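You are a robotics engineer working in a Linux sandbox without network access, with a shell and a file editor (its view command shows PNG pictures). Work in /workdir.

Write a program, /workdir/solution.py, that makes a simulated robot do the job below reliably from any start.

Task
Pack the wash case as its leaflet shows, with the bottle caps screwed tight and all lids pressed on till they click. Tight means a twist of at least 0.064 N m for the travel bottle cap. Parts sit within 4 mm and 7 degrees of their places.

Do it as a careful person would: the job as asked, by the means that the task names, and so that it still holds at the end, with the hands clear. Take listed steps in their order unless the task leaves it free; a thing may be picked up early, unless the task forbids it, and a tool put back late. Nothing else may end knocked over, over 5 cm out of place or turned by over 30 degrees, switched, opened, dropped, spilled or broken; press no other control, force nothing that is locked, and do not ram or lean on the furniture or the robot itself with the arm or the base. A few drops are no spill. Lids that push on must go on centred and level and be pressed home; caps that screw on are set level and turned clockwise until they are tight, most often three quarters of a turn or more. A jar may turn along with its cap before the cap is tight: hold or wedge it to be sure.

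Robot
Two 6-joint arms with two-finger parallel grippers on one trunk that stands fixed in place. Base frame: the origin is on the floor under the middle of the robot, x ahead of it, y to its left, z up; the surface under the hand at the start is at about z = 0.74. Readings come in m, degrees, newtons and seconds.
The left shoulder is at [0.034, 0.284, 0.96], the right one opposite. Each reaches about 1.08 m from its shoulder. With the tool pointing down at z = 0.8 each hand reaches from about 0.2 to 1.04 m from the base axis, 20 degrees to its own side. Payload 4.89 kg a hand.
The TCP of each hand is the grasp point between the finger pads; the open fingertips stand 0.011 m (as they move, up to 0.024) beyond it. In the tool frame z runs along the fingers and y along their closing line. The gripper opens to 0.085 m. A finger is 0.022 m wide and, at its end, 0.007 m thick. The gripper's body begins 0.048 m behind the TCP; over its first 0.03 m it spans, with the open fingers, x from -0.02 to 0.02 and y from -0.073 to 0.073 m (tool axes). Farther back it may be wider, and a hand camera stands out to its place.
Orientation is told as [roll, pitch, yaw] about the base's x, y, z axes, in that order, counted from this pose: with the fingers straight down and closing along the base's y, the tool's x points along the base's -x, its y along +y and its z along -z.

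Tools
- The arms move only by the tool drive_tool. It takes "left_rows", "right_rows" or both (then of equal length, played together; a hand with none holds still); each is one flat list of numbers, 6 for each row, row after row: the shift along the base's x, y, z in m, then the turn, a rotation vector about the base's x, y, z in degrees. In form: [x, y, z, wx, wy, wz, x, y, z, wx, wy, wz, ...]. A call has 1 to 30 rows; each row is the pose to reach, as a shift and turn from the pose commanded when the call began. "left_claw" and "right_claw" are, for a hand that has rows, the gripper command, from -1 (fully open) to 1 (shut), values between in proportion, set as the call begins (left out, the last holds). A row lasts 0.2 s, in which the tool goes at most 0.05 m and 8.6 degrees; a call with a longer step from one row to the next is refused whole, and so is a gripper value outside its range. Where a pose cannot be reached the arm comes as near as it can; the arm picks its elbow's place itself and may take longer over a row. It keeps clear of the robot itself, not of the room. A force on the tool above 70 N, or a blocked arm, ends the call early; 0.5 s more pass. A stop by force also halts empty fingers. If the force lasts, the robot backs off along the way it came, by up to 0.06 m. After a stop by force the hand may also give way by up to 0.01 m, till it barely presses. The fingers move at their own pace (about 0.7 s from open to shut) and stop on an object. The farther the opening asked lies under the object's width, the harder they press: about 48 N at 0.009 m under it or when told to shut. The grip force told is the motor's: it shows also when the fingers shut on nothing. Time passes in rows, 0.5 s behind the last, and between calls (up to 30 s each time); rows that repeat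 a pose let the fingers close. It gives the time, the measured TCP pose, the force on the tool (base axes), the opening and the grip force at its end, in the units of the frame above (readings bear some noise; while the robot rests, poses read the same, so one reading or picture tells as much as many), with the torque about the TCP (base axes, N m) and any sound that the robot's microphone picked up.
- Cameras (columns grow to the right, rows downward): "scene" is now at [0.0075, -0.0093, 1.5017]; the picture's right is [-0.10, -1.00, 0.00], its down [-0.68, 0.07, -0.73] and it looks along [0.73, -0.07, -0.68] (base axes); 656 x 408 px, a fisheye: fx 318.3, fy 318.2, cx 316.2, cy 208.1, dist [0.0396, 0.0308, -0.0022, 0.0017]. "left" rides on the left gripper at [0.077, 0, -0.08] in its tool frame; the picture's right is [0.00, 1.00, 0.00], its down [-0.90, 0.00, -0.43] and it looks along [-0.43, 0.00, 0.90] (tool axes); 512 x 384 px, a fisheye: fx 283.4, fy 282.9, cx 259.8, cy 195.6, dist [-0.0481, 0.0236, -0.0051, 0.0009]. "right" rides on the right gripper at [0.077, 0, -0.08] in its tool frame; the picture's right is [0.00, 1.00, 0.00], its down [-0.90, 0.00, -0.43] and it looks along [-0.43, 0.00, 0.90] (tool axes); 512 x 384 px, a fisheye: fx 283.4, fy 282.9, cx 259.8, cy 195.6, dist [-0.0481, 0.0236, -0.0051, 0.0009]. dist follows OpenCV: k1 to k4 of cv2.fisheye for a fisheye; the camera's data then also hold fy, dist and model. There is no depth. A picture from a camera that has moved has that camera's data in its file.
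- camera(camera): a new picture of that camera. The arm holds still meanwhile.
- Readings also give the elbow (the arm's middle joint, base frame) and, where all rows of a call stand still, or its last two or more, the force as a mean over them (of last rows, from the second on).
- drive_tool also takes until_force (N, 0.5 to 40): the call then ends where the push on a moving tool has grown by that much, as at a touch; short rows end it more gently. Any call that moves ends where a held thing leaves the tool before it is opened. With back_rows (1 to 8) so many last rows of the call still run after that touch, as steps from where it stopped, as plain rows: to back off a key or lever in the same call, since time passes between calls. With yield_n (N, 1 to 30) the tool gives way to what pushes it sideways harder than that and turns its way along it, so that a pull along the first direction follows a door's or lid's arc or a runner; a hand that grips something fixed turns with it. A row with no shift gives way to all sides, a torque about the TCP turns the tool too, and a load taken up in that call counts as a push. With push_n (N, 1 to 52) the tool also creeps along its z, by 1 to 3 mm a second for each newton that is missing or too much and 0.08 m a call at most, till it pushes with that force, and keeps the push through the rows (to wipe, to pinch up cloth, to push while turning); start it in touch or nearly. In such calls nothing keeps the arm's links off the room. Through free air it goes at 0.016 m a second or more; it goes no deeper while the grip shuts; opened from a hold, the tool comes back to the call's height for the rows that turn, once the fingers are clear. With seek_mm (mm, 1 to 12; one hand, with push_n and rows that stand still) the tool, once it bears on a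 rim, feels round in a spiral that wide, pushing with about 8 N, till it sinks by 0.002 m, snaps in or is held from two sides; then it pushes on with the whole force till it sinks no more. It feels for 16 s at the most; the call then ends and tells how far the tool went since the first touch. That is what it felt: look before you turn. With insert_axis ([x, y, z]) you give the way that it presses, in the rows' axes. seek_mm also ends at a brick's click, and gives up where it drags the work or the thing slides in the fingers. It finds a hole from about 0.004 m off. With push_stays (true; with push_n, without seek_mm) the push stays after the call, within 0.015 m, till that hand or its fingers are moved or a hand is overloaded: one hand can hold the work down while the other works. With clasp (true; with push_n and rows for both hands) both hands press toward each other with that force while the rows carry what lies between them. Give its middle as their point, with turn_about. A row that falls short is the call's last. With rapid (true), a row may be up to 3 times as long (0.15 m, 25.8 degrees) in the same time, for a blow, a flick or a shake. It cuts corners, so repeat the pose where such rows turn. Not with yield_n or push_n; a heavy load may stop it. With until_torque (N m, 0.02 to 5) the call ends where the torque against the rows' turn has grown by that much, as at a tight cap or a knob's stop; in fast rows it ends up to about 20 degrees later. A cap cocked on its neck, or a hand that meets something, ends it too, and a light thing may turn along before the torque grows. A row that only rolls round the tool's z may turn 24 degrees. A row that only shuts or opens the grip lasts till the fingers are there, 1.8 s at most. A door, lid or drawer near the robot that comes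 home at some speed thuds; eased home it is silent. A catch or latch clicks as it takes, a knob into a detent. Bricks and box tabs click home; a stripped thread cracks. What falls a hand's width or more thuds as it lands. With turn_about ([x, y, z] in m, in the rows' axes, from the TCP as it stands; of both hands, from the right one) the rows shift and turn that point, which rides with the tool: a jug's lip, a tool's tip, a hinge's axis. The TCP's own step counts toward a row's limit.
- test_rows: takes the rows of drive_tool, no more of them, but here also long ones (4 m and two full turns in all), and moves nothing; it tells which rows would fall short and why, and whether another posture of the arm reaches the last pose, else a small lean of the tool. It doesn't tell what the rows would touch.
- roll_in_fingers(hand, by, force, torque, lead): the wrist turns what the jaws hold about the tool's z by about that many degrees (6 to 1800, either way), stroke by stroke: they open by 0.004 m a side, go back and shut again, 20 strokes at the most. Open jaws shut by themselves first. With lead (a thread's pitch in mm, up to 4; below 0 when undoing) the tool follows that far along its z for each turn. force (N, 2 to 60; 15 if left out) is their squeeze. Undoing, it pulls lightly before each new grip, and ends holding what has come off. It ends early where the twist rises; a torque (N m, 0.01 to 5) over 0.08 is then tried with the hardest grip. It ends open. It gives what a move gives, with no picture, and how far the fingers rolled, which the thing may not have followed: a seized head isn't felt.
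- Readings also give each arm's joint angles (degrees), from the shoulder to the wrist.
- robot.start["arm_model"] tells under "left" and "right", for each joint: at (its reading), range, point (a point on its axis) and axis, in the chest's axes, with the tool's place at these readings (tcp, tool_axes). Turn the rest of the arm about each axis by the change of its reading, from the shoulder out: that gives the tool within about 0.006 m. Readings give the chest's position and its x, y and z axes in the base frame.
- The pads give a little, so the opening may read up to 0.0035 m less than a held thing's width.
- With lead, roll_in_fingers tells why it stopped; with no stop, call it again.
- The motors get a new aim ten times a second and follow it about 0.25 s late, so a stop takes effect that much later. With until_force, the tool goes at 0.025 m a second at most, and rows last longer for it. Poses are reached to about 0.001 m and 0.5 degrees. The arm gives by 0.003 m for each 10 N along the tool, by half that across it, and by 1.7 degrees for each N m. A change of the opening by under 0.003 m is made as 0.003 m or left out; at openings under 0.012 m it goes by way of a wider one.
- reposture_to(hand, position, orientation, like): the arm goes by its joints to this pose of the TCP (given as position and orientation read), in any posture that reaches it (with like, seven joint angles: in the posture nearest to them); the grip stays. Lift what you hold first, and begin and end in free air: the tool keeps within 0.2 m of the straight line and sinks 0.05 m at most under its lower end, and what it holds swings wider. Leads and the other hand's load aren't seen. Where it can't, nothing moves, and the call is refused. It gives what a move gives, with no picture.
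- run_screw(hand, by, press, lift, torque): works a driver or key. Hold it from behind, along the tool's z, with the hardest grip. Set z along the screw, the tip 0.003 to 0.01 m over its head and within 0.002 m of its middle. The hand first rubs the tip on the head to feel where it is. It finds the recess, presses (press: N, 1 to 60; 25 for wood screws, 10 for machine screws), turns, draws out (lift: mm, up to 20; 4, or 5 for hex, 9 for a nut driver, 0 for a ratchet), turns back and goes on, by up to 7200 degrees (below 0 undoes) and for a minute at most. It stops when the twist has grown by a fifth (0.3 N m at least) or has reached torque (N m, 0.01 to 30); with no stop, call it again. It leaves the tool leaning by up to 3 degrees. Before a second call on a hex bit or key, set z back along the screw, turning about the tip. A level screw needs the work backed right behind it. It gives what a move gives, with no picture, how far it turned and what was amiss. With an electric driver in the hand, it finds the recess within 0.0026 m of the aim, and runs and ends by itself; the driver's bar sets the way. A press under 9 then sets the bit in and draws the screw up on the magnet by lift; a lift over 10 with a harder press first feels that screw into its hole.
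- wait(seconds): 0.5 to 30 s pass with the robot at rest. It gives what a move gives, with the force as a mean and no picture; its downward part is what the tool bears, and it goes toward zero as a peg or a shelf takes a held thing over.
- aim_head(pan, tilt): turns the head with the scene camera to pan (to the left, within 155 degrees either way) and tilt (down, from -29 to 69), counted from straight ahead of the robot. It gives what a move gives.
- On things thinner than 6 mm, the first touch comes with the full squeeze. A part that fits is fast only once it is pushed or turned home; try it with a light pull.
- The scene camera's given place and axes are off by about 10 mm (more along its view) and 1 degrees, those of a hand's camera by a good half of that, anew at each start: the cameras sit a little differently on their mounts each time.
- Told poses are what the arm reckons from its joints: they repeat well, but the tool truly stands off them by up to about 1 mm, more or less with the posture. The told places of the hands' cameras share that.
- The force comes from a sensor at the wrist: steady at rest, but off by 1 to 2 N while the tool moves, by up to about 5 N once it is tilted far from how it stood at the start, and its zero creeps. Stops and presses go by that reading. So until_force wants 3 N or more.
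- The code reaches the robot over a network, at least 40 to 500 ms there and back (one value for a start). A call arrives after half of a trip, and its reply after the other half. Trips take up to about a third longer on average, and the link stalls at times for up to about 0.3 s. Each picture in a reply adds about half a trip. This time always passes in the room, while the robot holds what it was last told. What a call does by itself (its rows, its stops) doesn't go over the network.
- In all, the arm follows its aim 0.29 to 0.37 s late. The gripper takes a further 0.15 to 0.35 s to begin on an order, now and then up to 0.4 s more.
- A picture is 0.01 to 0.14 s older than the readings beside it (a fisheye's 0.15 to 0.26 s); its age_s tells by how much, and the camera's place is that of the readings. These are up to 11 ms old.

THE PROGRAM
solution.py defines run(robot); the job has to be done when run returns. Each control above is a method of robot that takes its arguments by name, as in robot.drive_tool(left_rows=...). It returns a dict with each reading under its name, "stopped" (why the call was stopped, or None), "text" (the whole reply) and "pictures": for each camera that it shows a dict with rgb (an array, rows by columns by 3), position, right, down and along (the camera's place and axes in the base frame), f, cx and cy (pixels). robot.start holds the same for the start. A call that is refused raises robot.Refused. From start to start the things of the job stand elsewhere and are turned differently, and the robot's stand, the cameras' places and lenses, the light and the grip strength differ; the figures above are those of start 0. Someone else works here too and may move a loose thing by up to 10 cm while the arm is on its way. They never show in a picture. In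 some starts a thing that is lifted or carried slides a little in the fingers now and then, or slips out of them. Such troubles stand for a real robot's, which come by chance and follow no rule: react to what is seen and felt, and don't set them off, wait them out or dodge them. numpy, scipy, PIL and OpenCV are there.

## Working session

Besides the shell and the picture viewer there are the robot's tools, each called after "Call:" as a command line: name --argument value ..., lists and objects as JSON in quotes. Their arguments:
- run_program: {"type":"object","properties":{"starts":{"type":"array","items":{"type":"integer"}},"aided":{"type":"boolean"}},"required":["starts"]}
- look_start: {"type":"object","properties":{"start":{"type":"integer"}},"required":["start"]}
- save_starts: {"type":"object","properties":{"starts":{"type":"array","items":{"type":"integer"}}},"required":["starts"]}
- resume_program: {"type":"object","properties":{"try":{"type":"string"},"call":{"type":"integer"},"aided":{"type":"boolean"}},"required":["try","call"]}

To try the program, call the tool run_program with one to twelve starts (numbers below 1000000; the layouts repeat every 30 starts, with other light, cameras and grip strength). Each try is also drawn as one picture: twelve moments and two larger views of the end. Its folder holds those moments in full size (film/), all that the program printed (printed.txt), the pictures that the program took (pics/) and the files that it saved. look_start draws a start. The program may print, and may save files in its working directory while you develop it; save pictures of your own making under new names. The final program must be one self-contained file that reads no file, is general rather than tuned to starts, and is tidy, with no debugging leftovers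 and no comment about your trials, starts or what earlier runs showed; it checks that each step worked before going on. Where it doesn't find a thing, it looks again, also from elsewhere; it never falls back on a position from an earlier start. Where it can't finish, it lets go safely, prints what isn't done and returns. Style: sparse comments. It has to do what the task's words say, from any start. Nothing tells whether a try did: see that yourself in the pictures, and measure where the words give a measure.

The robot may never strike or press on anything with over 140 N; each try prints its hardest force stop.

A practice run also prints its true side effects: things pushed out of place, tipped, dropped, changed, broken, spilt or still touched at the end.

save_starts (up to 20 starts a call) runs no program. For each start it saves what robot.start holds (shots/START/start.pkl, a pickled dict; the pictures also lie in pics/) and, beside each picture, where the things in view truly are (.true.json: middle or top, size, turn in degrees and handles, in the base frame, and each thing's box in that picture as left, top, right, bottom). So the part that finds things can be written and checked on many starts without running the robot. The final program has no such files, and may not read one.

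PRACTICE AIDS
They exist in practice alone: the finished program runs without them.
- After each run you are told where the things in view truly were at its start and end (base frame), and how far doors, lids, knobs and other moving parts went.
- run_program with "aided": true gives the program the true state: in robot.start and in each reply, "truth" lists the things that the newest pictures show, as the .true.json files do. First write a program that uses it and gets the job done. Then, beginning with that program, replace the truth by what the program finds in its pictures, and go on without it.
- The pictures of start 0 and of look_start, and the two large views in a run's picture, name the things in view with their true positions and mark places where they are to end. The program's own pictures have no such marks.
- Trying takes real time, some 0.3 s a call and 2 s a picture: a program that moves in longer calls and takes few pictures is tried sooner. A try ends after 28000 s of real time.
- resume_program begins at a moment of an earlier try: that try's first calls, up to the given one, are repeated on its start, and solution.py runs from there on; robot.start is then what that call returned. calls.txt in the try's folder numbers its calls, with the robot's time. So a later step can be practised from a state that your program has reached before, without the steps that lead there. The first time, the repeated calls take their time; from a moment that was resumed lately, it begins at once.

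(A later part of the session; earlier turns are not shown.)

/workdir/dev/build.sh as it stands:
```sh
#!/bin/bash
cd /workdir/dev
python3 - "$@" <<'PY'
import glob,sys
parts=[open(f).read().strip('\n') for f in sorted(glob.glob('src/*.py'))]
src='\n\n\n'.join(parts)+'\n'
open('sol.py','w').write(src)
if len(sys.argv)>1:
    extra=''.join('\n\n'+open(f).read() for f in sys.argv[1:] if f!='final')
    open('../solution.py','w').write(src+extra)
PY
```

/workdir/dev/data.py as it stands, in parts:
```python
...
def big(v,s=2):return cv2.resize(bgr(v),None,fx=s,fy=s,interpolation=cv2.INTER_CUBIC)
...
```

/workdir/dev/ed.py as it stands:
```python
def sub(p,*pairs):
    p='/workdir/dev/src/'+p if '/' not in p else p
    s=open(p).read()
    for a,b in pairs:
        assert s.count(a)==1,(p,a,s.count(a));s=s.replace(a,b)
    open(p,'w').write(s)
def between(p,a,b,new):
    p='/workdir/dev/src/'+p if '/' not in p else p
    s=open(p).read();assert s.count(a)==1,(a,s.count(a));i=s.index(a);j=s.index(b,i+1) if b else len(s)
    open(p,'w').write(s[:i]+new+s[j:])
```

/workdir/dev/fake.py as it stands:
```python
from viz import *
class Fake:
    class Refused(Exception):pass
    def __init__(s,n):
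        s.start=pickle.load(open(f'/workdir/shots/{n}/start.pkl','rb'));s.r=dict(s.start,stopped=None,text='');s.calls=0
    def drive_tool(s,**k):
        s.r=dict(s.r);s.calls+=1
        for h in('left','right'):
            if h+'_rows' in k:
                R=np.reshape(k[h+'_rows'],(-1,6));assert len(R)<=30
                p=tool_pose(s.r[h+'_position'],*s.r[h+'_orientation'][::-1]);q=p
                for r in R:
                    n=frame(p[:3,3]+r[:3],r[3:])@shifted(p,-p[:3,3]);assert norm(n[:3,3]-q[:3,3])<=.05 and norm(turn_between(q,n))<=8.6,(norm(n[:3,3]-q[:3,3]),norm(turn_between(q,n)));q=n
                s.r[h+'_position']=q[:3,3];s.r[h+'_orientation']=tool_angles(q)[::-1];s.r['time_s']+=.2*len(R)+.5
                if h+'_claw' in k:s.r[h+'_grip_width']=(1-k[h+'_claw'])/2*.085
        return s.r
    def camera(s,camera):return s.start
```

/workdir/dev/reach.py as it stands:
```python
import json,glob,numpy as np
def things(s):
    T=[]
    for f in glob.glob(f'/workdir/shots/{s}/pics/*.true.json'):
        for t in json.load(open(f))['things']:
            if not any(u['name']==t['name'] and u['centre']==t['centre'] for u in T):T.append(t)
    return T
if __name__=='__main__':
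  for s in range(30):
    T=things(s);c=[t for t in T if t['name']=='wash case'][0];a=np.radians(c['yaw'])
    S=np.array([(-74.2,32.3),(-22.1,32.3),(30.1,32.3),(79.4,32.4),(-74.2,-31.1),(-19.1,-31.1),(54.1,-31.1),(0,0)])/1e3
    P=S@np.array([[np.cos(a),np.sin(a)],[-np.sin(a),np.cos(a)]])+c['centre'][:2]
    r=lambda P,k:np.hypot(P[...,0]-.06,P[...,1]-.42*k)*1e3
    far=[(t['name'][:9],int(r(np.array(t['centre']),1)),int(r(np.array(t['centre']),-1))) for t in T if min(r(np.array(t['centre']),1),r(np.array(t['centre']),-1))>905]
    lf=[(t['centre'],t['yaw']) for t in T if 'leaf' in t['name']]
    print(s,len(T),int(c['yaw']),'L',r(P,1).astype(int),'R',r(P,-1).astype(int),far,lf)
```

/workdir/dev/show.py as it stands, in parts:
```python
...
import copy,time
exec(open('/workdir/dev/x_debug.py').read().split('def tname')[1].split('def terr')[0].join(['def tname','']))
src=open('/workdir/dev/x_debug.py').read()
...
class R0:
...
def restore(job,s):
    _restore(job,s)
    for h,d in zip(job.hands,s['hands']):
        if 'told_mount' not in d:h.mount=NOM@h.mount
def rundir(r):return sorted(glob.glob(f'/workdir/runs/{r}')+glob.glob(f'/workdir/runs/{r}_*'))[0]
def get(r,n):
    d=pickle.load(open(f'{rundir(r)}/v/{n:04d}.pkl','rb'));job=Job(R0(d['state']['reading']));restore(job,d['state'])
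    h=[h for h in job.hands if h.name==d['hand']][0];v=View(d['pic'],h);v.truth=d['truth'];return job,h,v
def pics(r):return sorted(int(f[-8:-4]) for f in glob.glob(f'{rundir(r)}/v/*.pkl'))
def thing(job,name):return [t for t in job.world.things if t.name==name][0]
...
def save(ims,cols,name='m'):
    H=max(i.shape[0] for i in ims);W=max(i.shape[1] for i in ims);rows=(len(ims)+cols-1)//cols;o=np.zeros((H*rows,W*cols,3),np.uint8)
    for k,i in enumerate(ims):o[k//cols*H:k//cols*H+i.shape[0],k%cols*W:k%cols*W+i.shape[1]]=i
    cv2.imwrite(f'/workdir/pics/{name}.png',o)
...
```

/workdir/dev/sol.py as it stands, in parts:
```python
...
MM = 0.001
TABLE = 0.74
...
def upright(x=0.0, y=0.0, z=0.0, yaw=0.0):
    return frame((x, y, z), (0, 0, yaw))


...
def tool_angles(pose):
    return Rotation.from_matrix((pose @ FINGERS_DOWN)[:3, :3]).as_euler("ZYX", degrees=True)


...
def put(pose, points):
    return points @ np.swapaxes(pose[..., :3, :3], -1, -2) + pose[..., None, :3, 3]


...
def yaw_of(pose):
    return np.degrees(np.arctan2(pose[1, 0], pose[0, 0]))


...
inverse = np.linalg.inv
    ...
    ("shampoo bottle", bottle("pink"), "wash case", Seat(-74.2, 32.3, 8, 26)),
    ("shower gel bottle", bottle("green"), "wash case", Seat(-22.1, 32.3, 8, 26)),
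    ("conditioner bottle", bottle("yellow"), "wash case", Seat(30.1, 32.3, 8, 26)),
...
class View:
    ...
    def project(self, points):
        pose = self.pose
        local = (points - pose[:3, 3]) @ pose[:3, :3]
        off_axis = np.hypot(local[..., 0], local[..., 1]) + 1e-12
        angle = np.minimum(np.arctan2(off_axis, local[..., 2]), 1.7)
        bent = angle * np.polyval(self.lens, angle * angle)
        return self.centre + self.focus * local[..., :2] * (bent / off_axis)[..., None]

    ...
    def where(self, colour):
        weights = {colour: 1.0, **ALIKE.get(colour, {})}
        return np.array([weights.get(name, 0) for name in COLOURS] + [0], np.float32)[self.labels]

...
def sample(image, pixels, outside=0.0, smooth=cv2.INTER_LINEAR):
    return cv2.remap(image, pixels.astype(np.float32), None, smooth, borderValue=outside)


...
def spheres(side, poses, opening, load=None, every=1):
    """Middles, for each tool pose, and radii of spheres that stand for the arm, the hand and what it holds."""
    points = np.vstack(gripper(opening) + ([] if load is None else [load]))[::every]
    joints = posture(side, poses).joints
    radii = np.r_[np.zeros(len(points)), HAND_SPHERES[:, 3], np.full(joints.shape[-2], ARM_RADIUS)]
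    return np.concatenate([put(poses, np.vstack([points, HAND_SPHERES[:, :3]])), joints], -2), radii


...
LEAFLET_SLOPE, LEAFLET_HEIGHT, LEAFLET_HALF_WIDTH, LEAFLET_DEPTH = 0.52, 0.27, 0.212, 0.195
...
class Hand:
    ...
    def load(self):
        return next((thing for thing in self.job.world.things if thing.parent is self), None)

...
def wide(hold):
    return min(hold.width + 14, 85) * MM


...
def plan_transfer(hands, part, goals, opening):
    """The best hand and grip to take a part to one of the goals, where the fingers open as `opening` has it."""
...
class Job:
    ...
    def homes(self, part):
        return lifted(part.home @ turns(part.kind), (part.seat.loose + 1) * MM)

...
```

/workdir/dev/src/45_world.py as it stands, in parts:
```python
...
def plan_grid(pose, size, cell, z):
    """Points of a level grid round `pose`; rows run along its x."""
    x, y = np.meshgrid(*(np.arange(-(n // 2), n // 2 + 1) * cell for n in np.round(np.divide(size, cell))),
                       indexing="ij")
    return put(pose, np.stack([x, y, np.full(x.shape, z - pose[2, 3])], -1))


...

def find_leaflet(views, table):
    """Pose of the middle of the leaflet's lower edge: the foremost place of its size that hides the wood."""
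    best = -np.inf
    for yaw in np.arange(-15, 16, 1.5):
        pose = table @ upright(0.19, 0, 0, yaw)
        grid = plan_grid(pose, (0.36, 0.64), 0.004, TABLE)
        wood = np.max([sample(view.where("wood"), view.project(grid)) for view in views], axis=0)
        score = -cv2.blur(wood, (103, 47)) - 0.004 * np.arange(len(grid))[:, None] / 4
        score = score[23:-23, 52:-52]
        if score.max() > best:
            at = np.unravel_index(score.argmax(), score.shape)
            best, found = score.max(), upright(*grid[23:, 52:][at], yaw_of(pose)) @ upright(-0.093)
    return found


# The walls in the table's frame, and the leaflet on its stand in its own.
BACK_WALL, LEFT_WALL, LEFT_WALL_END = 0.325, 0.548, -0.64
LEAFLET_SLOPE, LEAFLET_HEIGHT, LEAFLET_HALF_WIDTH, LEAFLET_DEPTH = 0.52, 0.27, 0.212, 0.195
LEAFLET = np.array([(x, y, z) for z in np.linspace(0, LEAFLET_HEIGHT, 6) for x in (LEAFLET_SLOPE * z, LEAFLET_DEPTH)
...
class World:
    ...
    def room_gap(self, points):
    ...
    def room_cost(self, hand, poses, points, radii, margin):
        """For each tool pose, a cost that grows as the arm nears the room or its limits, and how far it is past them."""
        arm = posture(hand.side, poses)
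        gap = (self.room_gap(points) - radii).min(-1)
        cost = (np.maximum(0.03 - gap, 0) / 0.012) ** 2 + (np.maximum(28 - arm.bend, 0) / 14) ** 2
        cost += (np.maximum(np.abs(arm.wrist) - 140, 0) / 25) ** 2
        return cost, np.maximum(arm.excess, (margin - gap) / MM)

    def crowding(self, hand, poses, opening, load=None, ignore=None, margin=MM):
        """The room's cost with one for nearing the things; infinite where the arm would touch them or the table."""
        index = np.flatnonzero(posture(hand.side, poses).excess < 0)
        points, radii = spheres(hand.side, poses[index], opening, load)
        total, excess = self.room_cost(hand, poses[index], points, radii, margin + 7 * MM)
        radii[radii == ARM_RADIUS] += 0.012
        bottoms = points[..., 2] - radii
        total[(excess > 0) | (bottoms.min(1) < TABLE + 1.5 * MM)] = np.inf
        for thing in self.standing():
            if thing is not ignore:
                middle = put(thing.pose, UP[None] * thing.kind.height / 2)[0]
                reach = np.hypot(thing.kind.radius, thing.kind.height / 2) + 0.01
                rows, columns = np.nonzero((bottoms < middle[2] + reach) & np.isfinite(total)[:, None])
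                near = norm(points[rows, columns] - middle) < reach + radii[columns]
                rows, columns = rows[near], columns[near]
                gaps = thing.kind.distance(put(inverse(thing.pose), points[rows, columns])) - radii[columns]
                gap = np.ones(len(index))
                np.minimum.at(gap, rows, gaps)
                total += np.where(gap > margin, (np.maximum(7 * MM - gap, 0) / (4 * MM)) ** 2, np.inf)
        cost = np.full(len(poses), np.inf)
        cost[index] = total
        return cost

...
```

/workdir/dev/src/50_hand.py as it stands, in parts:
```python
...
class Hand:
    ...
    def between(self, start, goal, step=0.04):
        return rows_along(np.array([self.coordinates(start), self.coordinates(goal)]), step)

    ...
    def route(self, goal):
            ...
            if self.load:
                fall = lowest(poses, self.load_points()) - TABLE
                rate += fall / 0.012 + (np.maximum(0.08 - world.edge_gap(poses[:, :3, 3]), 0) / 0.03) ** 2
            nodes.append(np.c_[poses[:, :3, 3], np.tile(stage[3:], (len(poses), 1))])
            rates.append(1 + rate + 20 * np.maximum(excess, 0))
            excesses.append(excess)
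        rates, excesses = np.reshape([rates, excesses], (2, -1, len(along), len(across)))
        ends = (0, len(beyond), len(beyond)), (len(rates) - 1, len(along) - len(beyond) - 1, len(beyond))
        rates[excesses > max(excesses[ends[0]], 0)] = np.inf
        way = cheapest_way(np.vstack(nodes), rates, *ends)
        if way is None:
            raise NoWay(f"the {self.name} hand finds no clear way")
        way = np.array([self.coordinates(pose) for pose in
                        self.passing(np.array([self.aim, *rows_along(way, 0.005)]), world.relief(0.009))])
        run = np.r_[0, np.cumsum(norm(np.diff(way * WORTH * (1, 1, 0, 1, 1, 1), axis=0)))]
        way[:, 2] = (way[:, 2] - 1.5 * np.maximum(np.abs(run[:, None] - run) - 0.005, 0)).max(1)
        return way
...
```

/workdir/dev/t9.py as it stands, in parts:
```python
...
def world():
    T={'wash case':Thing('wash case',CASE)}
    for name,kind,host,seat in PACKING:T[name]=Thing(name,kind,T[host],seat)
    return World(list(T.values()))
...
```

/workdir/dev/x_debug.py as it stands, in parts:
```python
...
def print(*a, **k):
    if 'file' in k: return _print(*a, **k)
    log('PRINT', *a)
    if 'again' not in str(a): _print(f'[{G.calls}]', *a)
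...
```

View /workdir/shots/20/pics/000_scene.png

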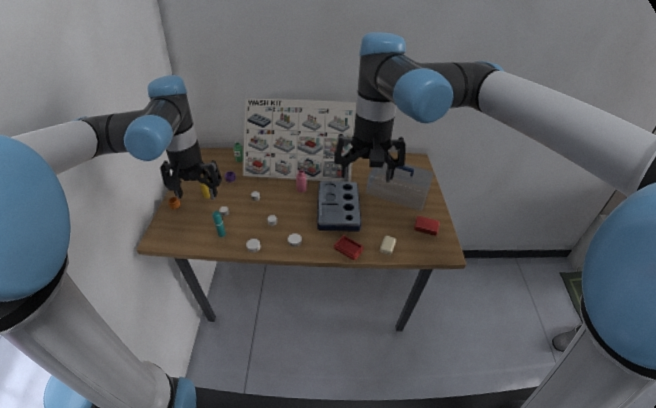

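```bash
cd /workdir/dev; cat > /tmp/a.py <<'E'
import sys; sys.path.insert(0,'/workdir/dev')
from show import *
import os
for r in sorted(os.path.basename(d) for d in glob.glob('/workdir/runs/029_*')+glob.glob('/workdir/runs/031_*')):
    first=min(int(f.split('state')[-1][:-4]) for f in glob.glob(rundir(r)+'/state*.pkl'))
    s=pickle.load(open(f'{rundir(r)}/state{first}.pkl','rb'))
    V=[]
    for n in pics(r):
        if n<=first:
            job,h,v=get(r,n);h.mount=s['hands'][job.hands.index(h)]['mount'];V.append(v)
    L=s['world']['leaflet'];T=s['world']['table']
    # side edges of the white board, in its own plane
    y=np.arange(-260,261)*MM
    out=[]
    for v in V:
        z=np.arange(15,120,3)*MM
        g=put(L,np.stack([np.broadcast_to((LEAFLET_SLOPE*z)[:,None],(len(z),len(y))),np.broadcast_to(y,(len(z),len(y))),np.broadcast_to(z[:,None],(len(z),len(y)))],-1))
        wood=sample(v.where('wood'),v.project(g),np.nan)[:6].mean(0)
        e=[]
        for sl,sg in ((slice(20,80),-1),(slice(440,500),1)):
            w=wood[sl]
            if np.isfinite(w).all() and w.max()>.9 and w.min()<.1 and (w[0]>.9)==(sg<0): e.append(round(y[sl][0]*1e3+(w.sum() if sg<0 else len(w)-w.sum())))
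        out+=e
    print(r,np.round(put(inverse(T),L[None,:3,3])[0,:2]*1e3),round(yaw_of(inverse(T)@L),1),sorted(out))
E
python3 /tmp/a.py
```

```text
029_start11 [ 85. -20.] -0.0 [-224, -216, -215, -214, -214, -212, -208, 220, 221, 222, 222, 223, 223, 231, 231, 232]
029_start14 [56. 54.] -9.0 [-223, -218, -217, -211, -211, -211, -211, -210, -209, -209, 214, 214, 223]
029_start15 [93. 16.] 0.0 [-223, -218, -214, -213, -213, -212, -211, -211, -210, 218, 219, 220, 220, 222, 223, 224]
029_start17 [86. 21.] -3.0 [-223, -218, -218, -213, -212, -212, -211, -210, -210, -210, -209, 219, 221, 221, 224, 228, 230]
029_start20 [90. 25.] -3.0 [-221, -214, -211, -211, -211, -210, -210, -209, 215, 216, 220, 222, 222]
029_start21 [96. 22.] 1.5 [-225, -223, -222, -218, -217, -217, -217, -216, -216, 213, 213, 214, 217, 217, 218, 221, 227, 228]
029_start22 [85. 12.] -0.0 [-210, -210, -209, -209, -208, -208, -208, -208, 221, 222, 222, 223, 223, 226]
029_start23 [89. 17.] 1.5 [-221, -216, -214, -214, -213, -213, -211, 217, 218, 218, 219, 220, 221, 222, 228]
029_start3 [97. -6.] 1.5 [219, 220, 220, 222, 223, 226, 228, 232]
029_start5 [93.  8.] 0.0 [-221, -219, -218, -212, -211, 215, 216, 216, 216, 217, 218, 219, 219]
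031_start20 [90. 21.] -3.0 [-219, -212, -211, -209, -209, -208, -208, -207, -206, 218, 218, 230, 230, 230]
031_start24 [97.  8.] -0.0 [-217, -214, -214, -212, -211, -210, 217, 218, 218, 218, 218, 218, 220, 233]
031_start25 [93. 12.] -0.0 [-220, -219, -214, -214, -214, -214, -212, 217, 217, 218, 218, 218, 222, 226, 226]
031_start26 [91. 33.] -3.0 [-223, -220, -217, -213, -213, -210, -210, -210, -208, 217, 218, 224, 234, 234]
031_start27 [97.  6.] 1.5 [-224, -216, -216, -212, -210, -210, -210, -209, -209, -208, -207, 221, 221, 222, 222, 222, 223, 223, 227]
031_start28 [ 93. -44.] 0.0 [-224, -221, -219, -219, -217, -217, -212, 214, 214, 215, 215, 215, 221, 221, 222, 222, 223]
031_start29 [93.  8.] 0.0 [-217, -216, -212, -212, -212, -211, -210, -209, 219, 221, 221, 227, 227, 231]
031_start5 [93.  8.] -0.0 [-221, -220, -218, -212, -211, 215, 215, 215, 216, 216, 218, 219, 219]
```

```bash
cd /workdir/dev; cat > /tmp/a.py <<'E'
import sys; sys.path.insert(0,'/workdir/dev')
from show import *
ims=[]
for n in (118,120,122,124):
    job,h,v=get('031_start20',n);L=job.world.leaflet;s=3
    im=np.uint8(np.clip(big(v,s)*1.3,0,255))
    for y,c in ((.205,(0,255,0)),(.215,(0,0,255)),(-.205,(0,255,0))):
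        z=np.linspace(0,.27,28);p=v.project(put(L,np.c_[LEAFLET_SLOPE*z,0*z+y,z]))
        for q in p:cv2.circle(im,tuple(np.int32((q+.5)*s)),1,c,-1)
    yy=np.linspace(-.21,.21,43);p=v.project(put(L,np.c_[0*yy,yy,0*yy]))
    for q in p:cv2.circle(im,tuple(np.int32((q+.5)*s)),1,(255,0,0),-1)
    c=np.int32(v.project(put(L,np.array([[.05,.21,.07]])))[0]*s)
    x0,y0=np.clip(c-(300,250),0,(im.shape[1]-600,im.shape[0]-500));ims.append(im[y0:y0+500,x0:x0+600])
save(ims,2)
E
python3 /tmp/a.py
```

```text
(no output)
```

View /workdir/pics/m.png

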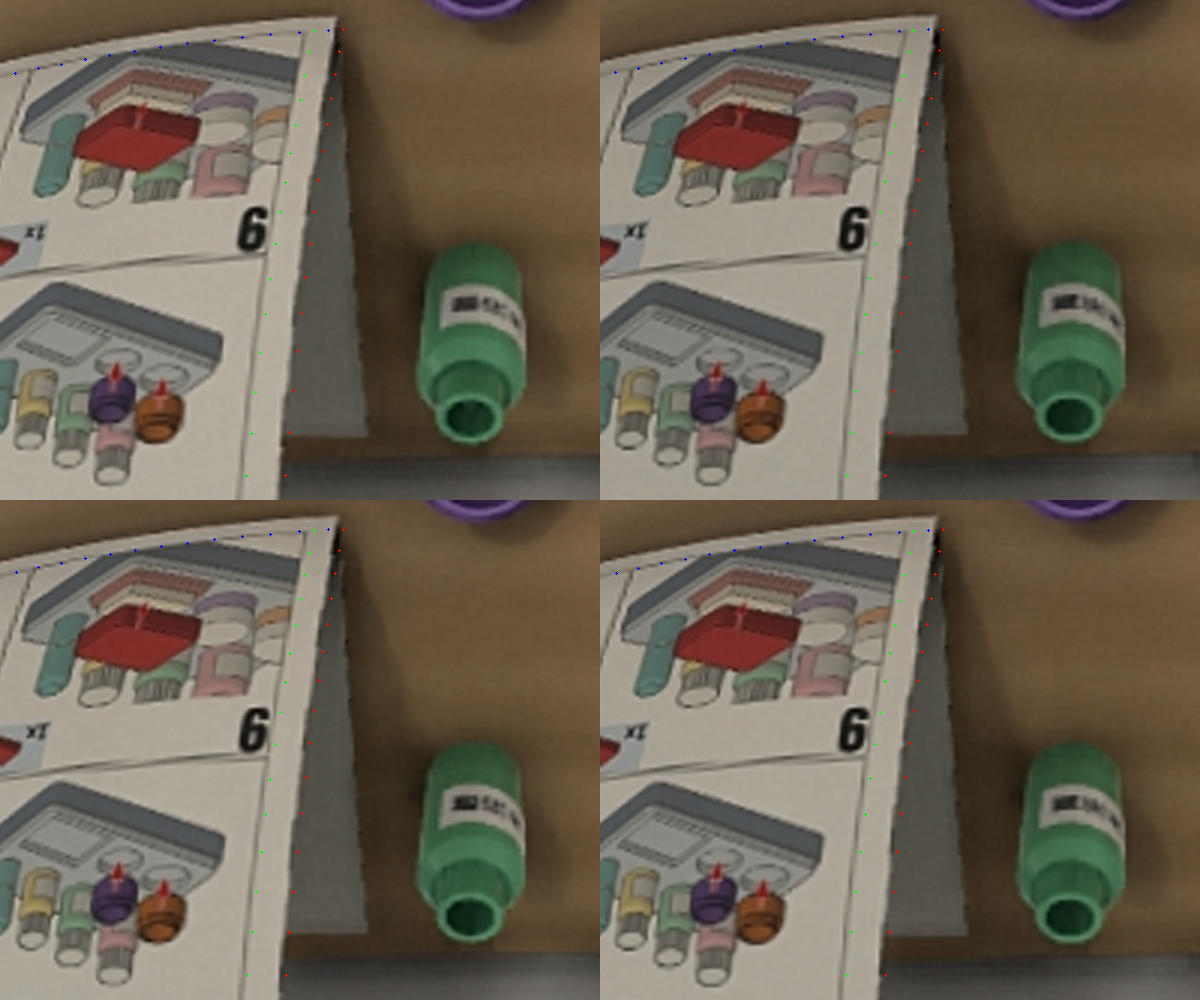

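```bash
cd /workdir/dev; cat > /tmp/e.py <<'E'
import sys; sys.path.insert(0,'/workdir/dev')
from ed import *
between('45_world.py','def find_leaflet(','# The walls in the table','''def find_leaflet(views, table):
    """Pose of the middle of the leaflet's lower edge: the foremost place of its size that hides the wood."""
    best, woods = -np.inf, [view.where("wood") for view in views]
    for yaw in np.arange(-15, 16, 1.5):
        pose = table @ upright(0.19, 0, 0, yaw)
        grid = plan_grid(pose, (0.36, 0.64), 0.002, TABLE)
        wood = np.max([sample(wood, view.project(grid)) for view, wood in zip(views, woods)], axis=0)
        score = -cv2.blur(wood, (215, 95)) - 0.0005 * np.arange(len(grid))[:, None]
        score = score[47:-47, 107:-107]
        if score.max() > best:
            at = np.unravel_index(score.argmax(), score.shape)
            best, found = score.max(), upright(*grid[47:, 107:][at], yaw_of(pose)) @ upright(-0.094)
    return found


''')
sub('45_world.py',('0.52, 0.27, 0.212, 0.195','0.52, 0.27, 0.21, 0.195'),
('''        cost = (np.maximum(0.03 - gap, 0) / 0.012) ** 2 + (np.maximum(28 - arm.bend, 0) / 14) ** 2
        cost += (np.maximum(np.abs(arm.wrist) - 140, 0) / 25) ** 2
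''','''        cost = (np.maximum(0.03 - gap, 0) / 0.012) ** 2 + (np.maximum(0.01 - gap, 0) / 0.003) ** 2
        cost += (np.maximum(28 - arm.bend, 0) / 14) ** 2 + (np.maximum(np.abs(arm.wrist) - 140, 0) / 25) ** 2
'''),
('margin + 7 * MM','margin + 3 * MM'))
sub('50_hand.py',('rates[excesses > max(excesses[ends[0]], 0)] = np.inf','rates[excesses > max(excesses[ends[0]], 0)] = np.inf'))
E
python3 /tmp/e.py; ./build.sh; cat > /tmp/a.py <<'E'
import sys; sys.path.insert(0,'/workdir/dev')
from show import *
import os
for r in ['029_start20','031_start20','029_start5','031_start5','029_start14','029_start3','031_start28']:
    first=min(int(f.split('state')[-1][:-4]) for f in glob.glob(rundir(r)+'/state*.pkl'))
    s=pickle.load(open(f'{rundir(r)}/state{first}.pkl','rb'))
    V=[]
    for n in pics(r):
        if n<=first:
            job,h,v=get(r,n);h.mount=s['hands'][job.hands.index(h)]['mount'];V.append(v)
    L0=s['world']['leaflet'];T=s['world']['table'];t0=time.time()
    L=find_leaflet(V,T)
    print(r,np.round(put(inverse(L0),L[None,:3,3])[0,:2]*1e3),round(yaw_of(inverse(L0)@L),1),np.round(L[:2,3]*1e3),round(time.time()-t0,1))
    if '20' in r:
        job=Job(R0(s['reading']));restore(job,s);t=thing(job,'shower gel bottle')
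        for dy in (-4,0,2,4,6):
            job.world.leaflet=L@upright(0,dy*MM);p=plan_transfer(job.hands,t,job.homes(t),ajar)
            if p:
                pts,rad=spheres(1,(t.pose@p[1].grasp)[None],wide(p[1].hold));print(dy,p[0].name,p[1].hold.width,tool_angles(t.pose@p[1].grasp),(job.world.room_gap(pts)-rad).min())
            else:print(dy,None)
E
python3 /tmp/a.py
```

```text
029_start20 [2. 1.] -1.5 [965. 131.] 0.6
-4 left 21 [150.5  36.    0. ] 0.01226167167766365
0 left 21 [150.5  36.    0. ] 0.008261671677663673
2 left 21 [150.5  36.    0. ] 0.006261671677663672
4 left 21 [150.5  42.    0. ] 0.005977825472291587
6 None
031_start20 [-1.  0.] -0.0 [965. 128.] 0.6
-4 left 36 [150.05  36.     0.  ] 0.007705127969553388
0 left 21 [150.05  36.     0.  ] 0.010125087462920235
2 left 21 [150.05  36.     0.  ] 0.008125087462920205
4 left 21 [150.05  36.     0.  ] 0.0061250874629202035
6 left 21 [150.05  42.     0.  ] 0.005934837605551219
029_start5 [ 1. -2.] 0.0 [970.  16.] 0.6
031_start5 [ 1. -2.] 0.0 [970.  16.] 0.6
029_start14 [-1.  0.] 0.0 [1031.  162.] 0.6
029_start3 [1. 0.] -0.0 [974.   2.] 0.6
031_start28 [ 1. -2.] -0.0 [1020.  -89.] 0.6
```

```bash
cd /workdir/dev; echo '{}' > cfg.json; ./build.sh x_debug.py; python3 t11.py 17 14
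```

```text
17  l24 l24 l12 l30[r0:320] r0[r0:330] l24[r0:330] l6 day cream pot:NONE r-6 r24[r6] r6[r-6] r18b r-12 r-12c[r-12] r12[r6] 7
14  l6 l12 l18 l24[l0:320] l12[l-12:140] l12[l-18:120] l24 l0 l24 l0[l0] l36[l0] l0c r-6 r0c[r6] r42[l6] 7
```

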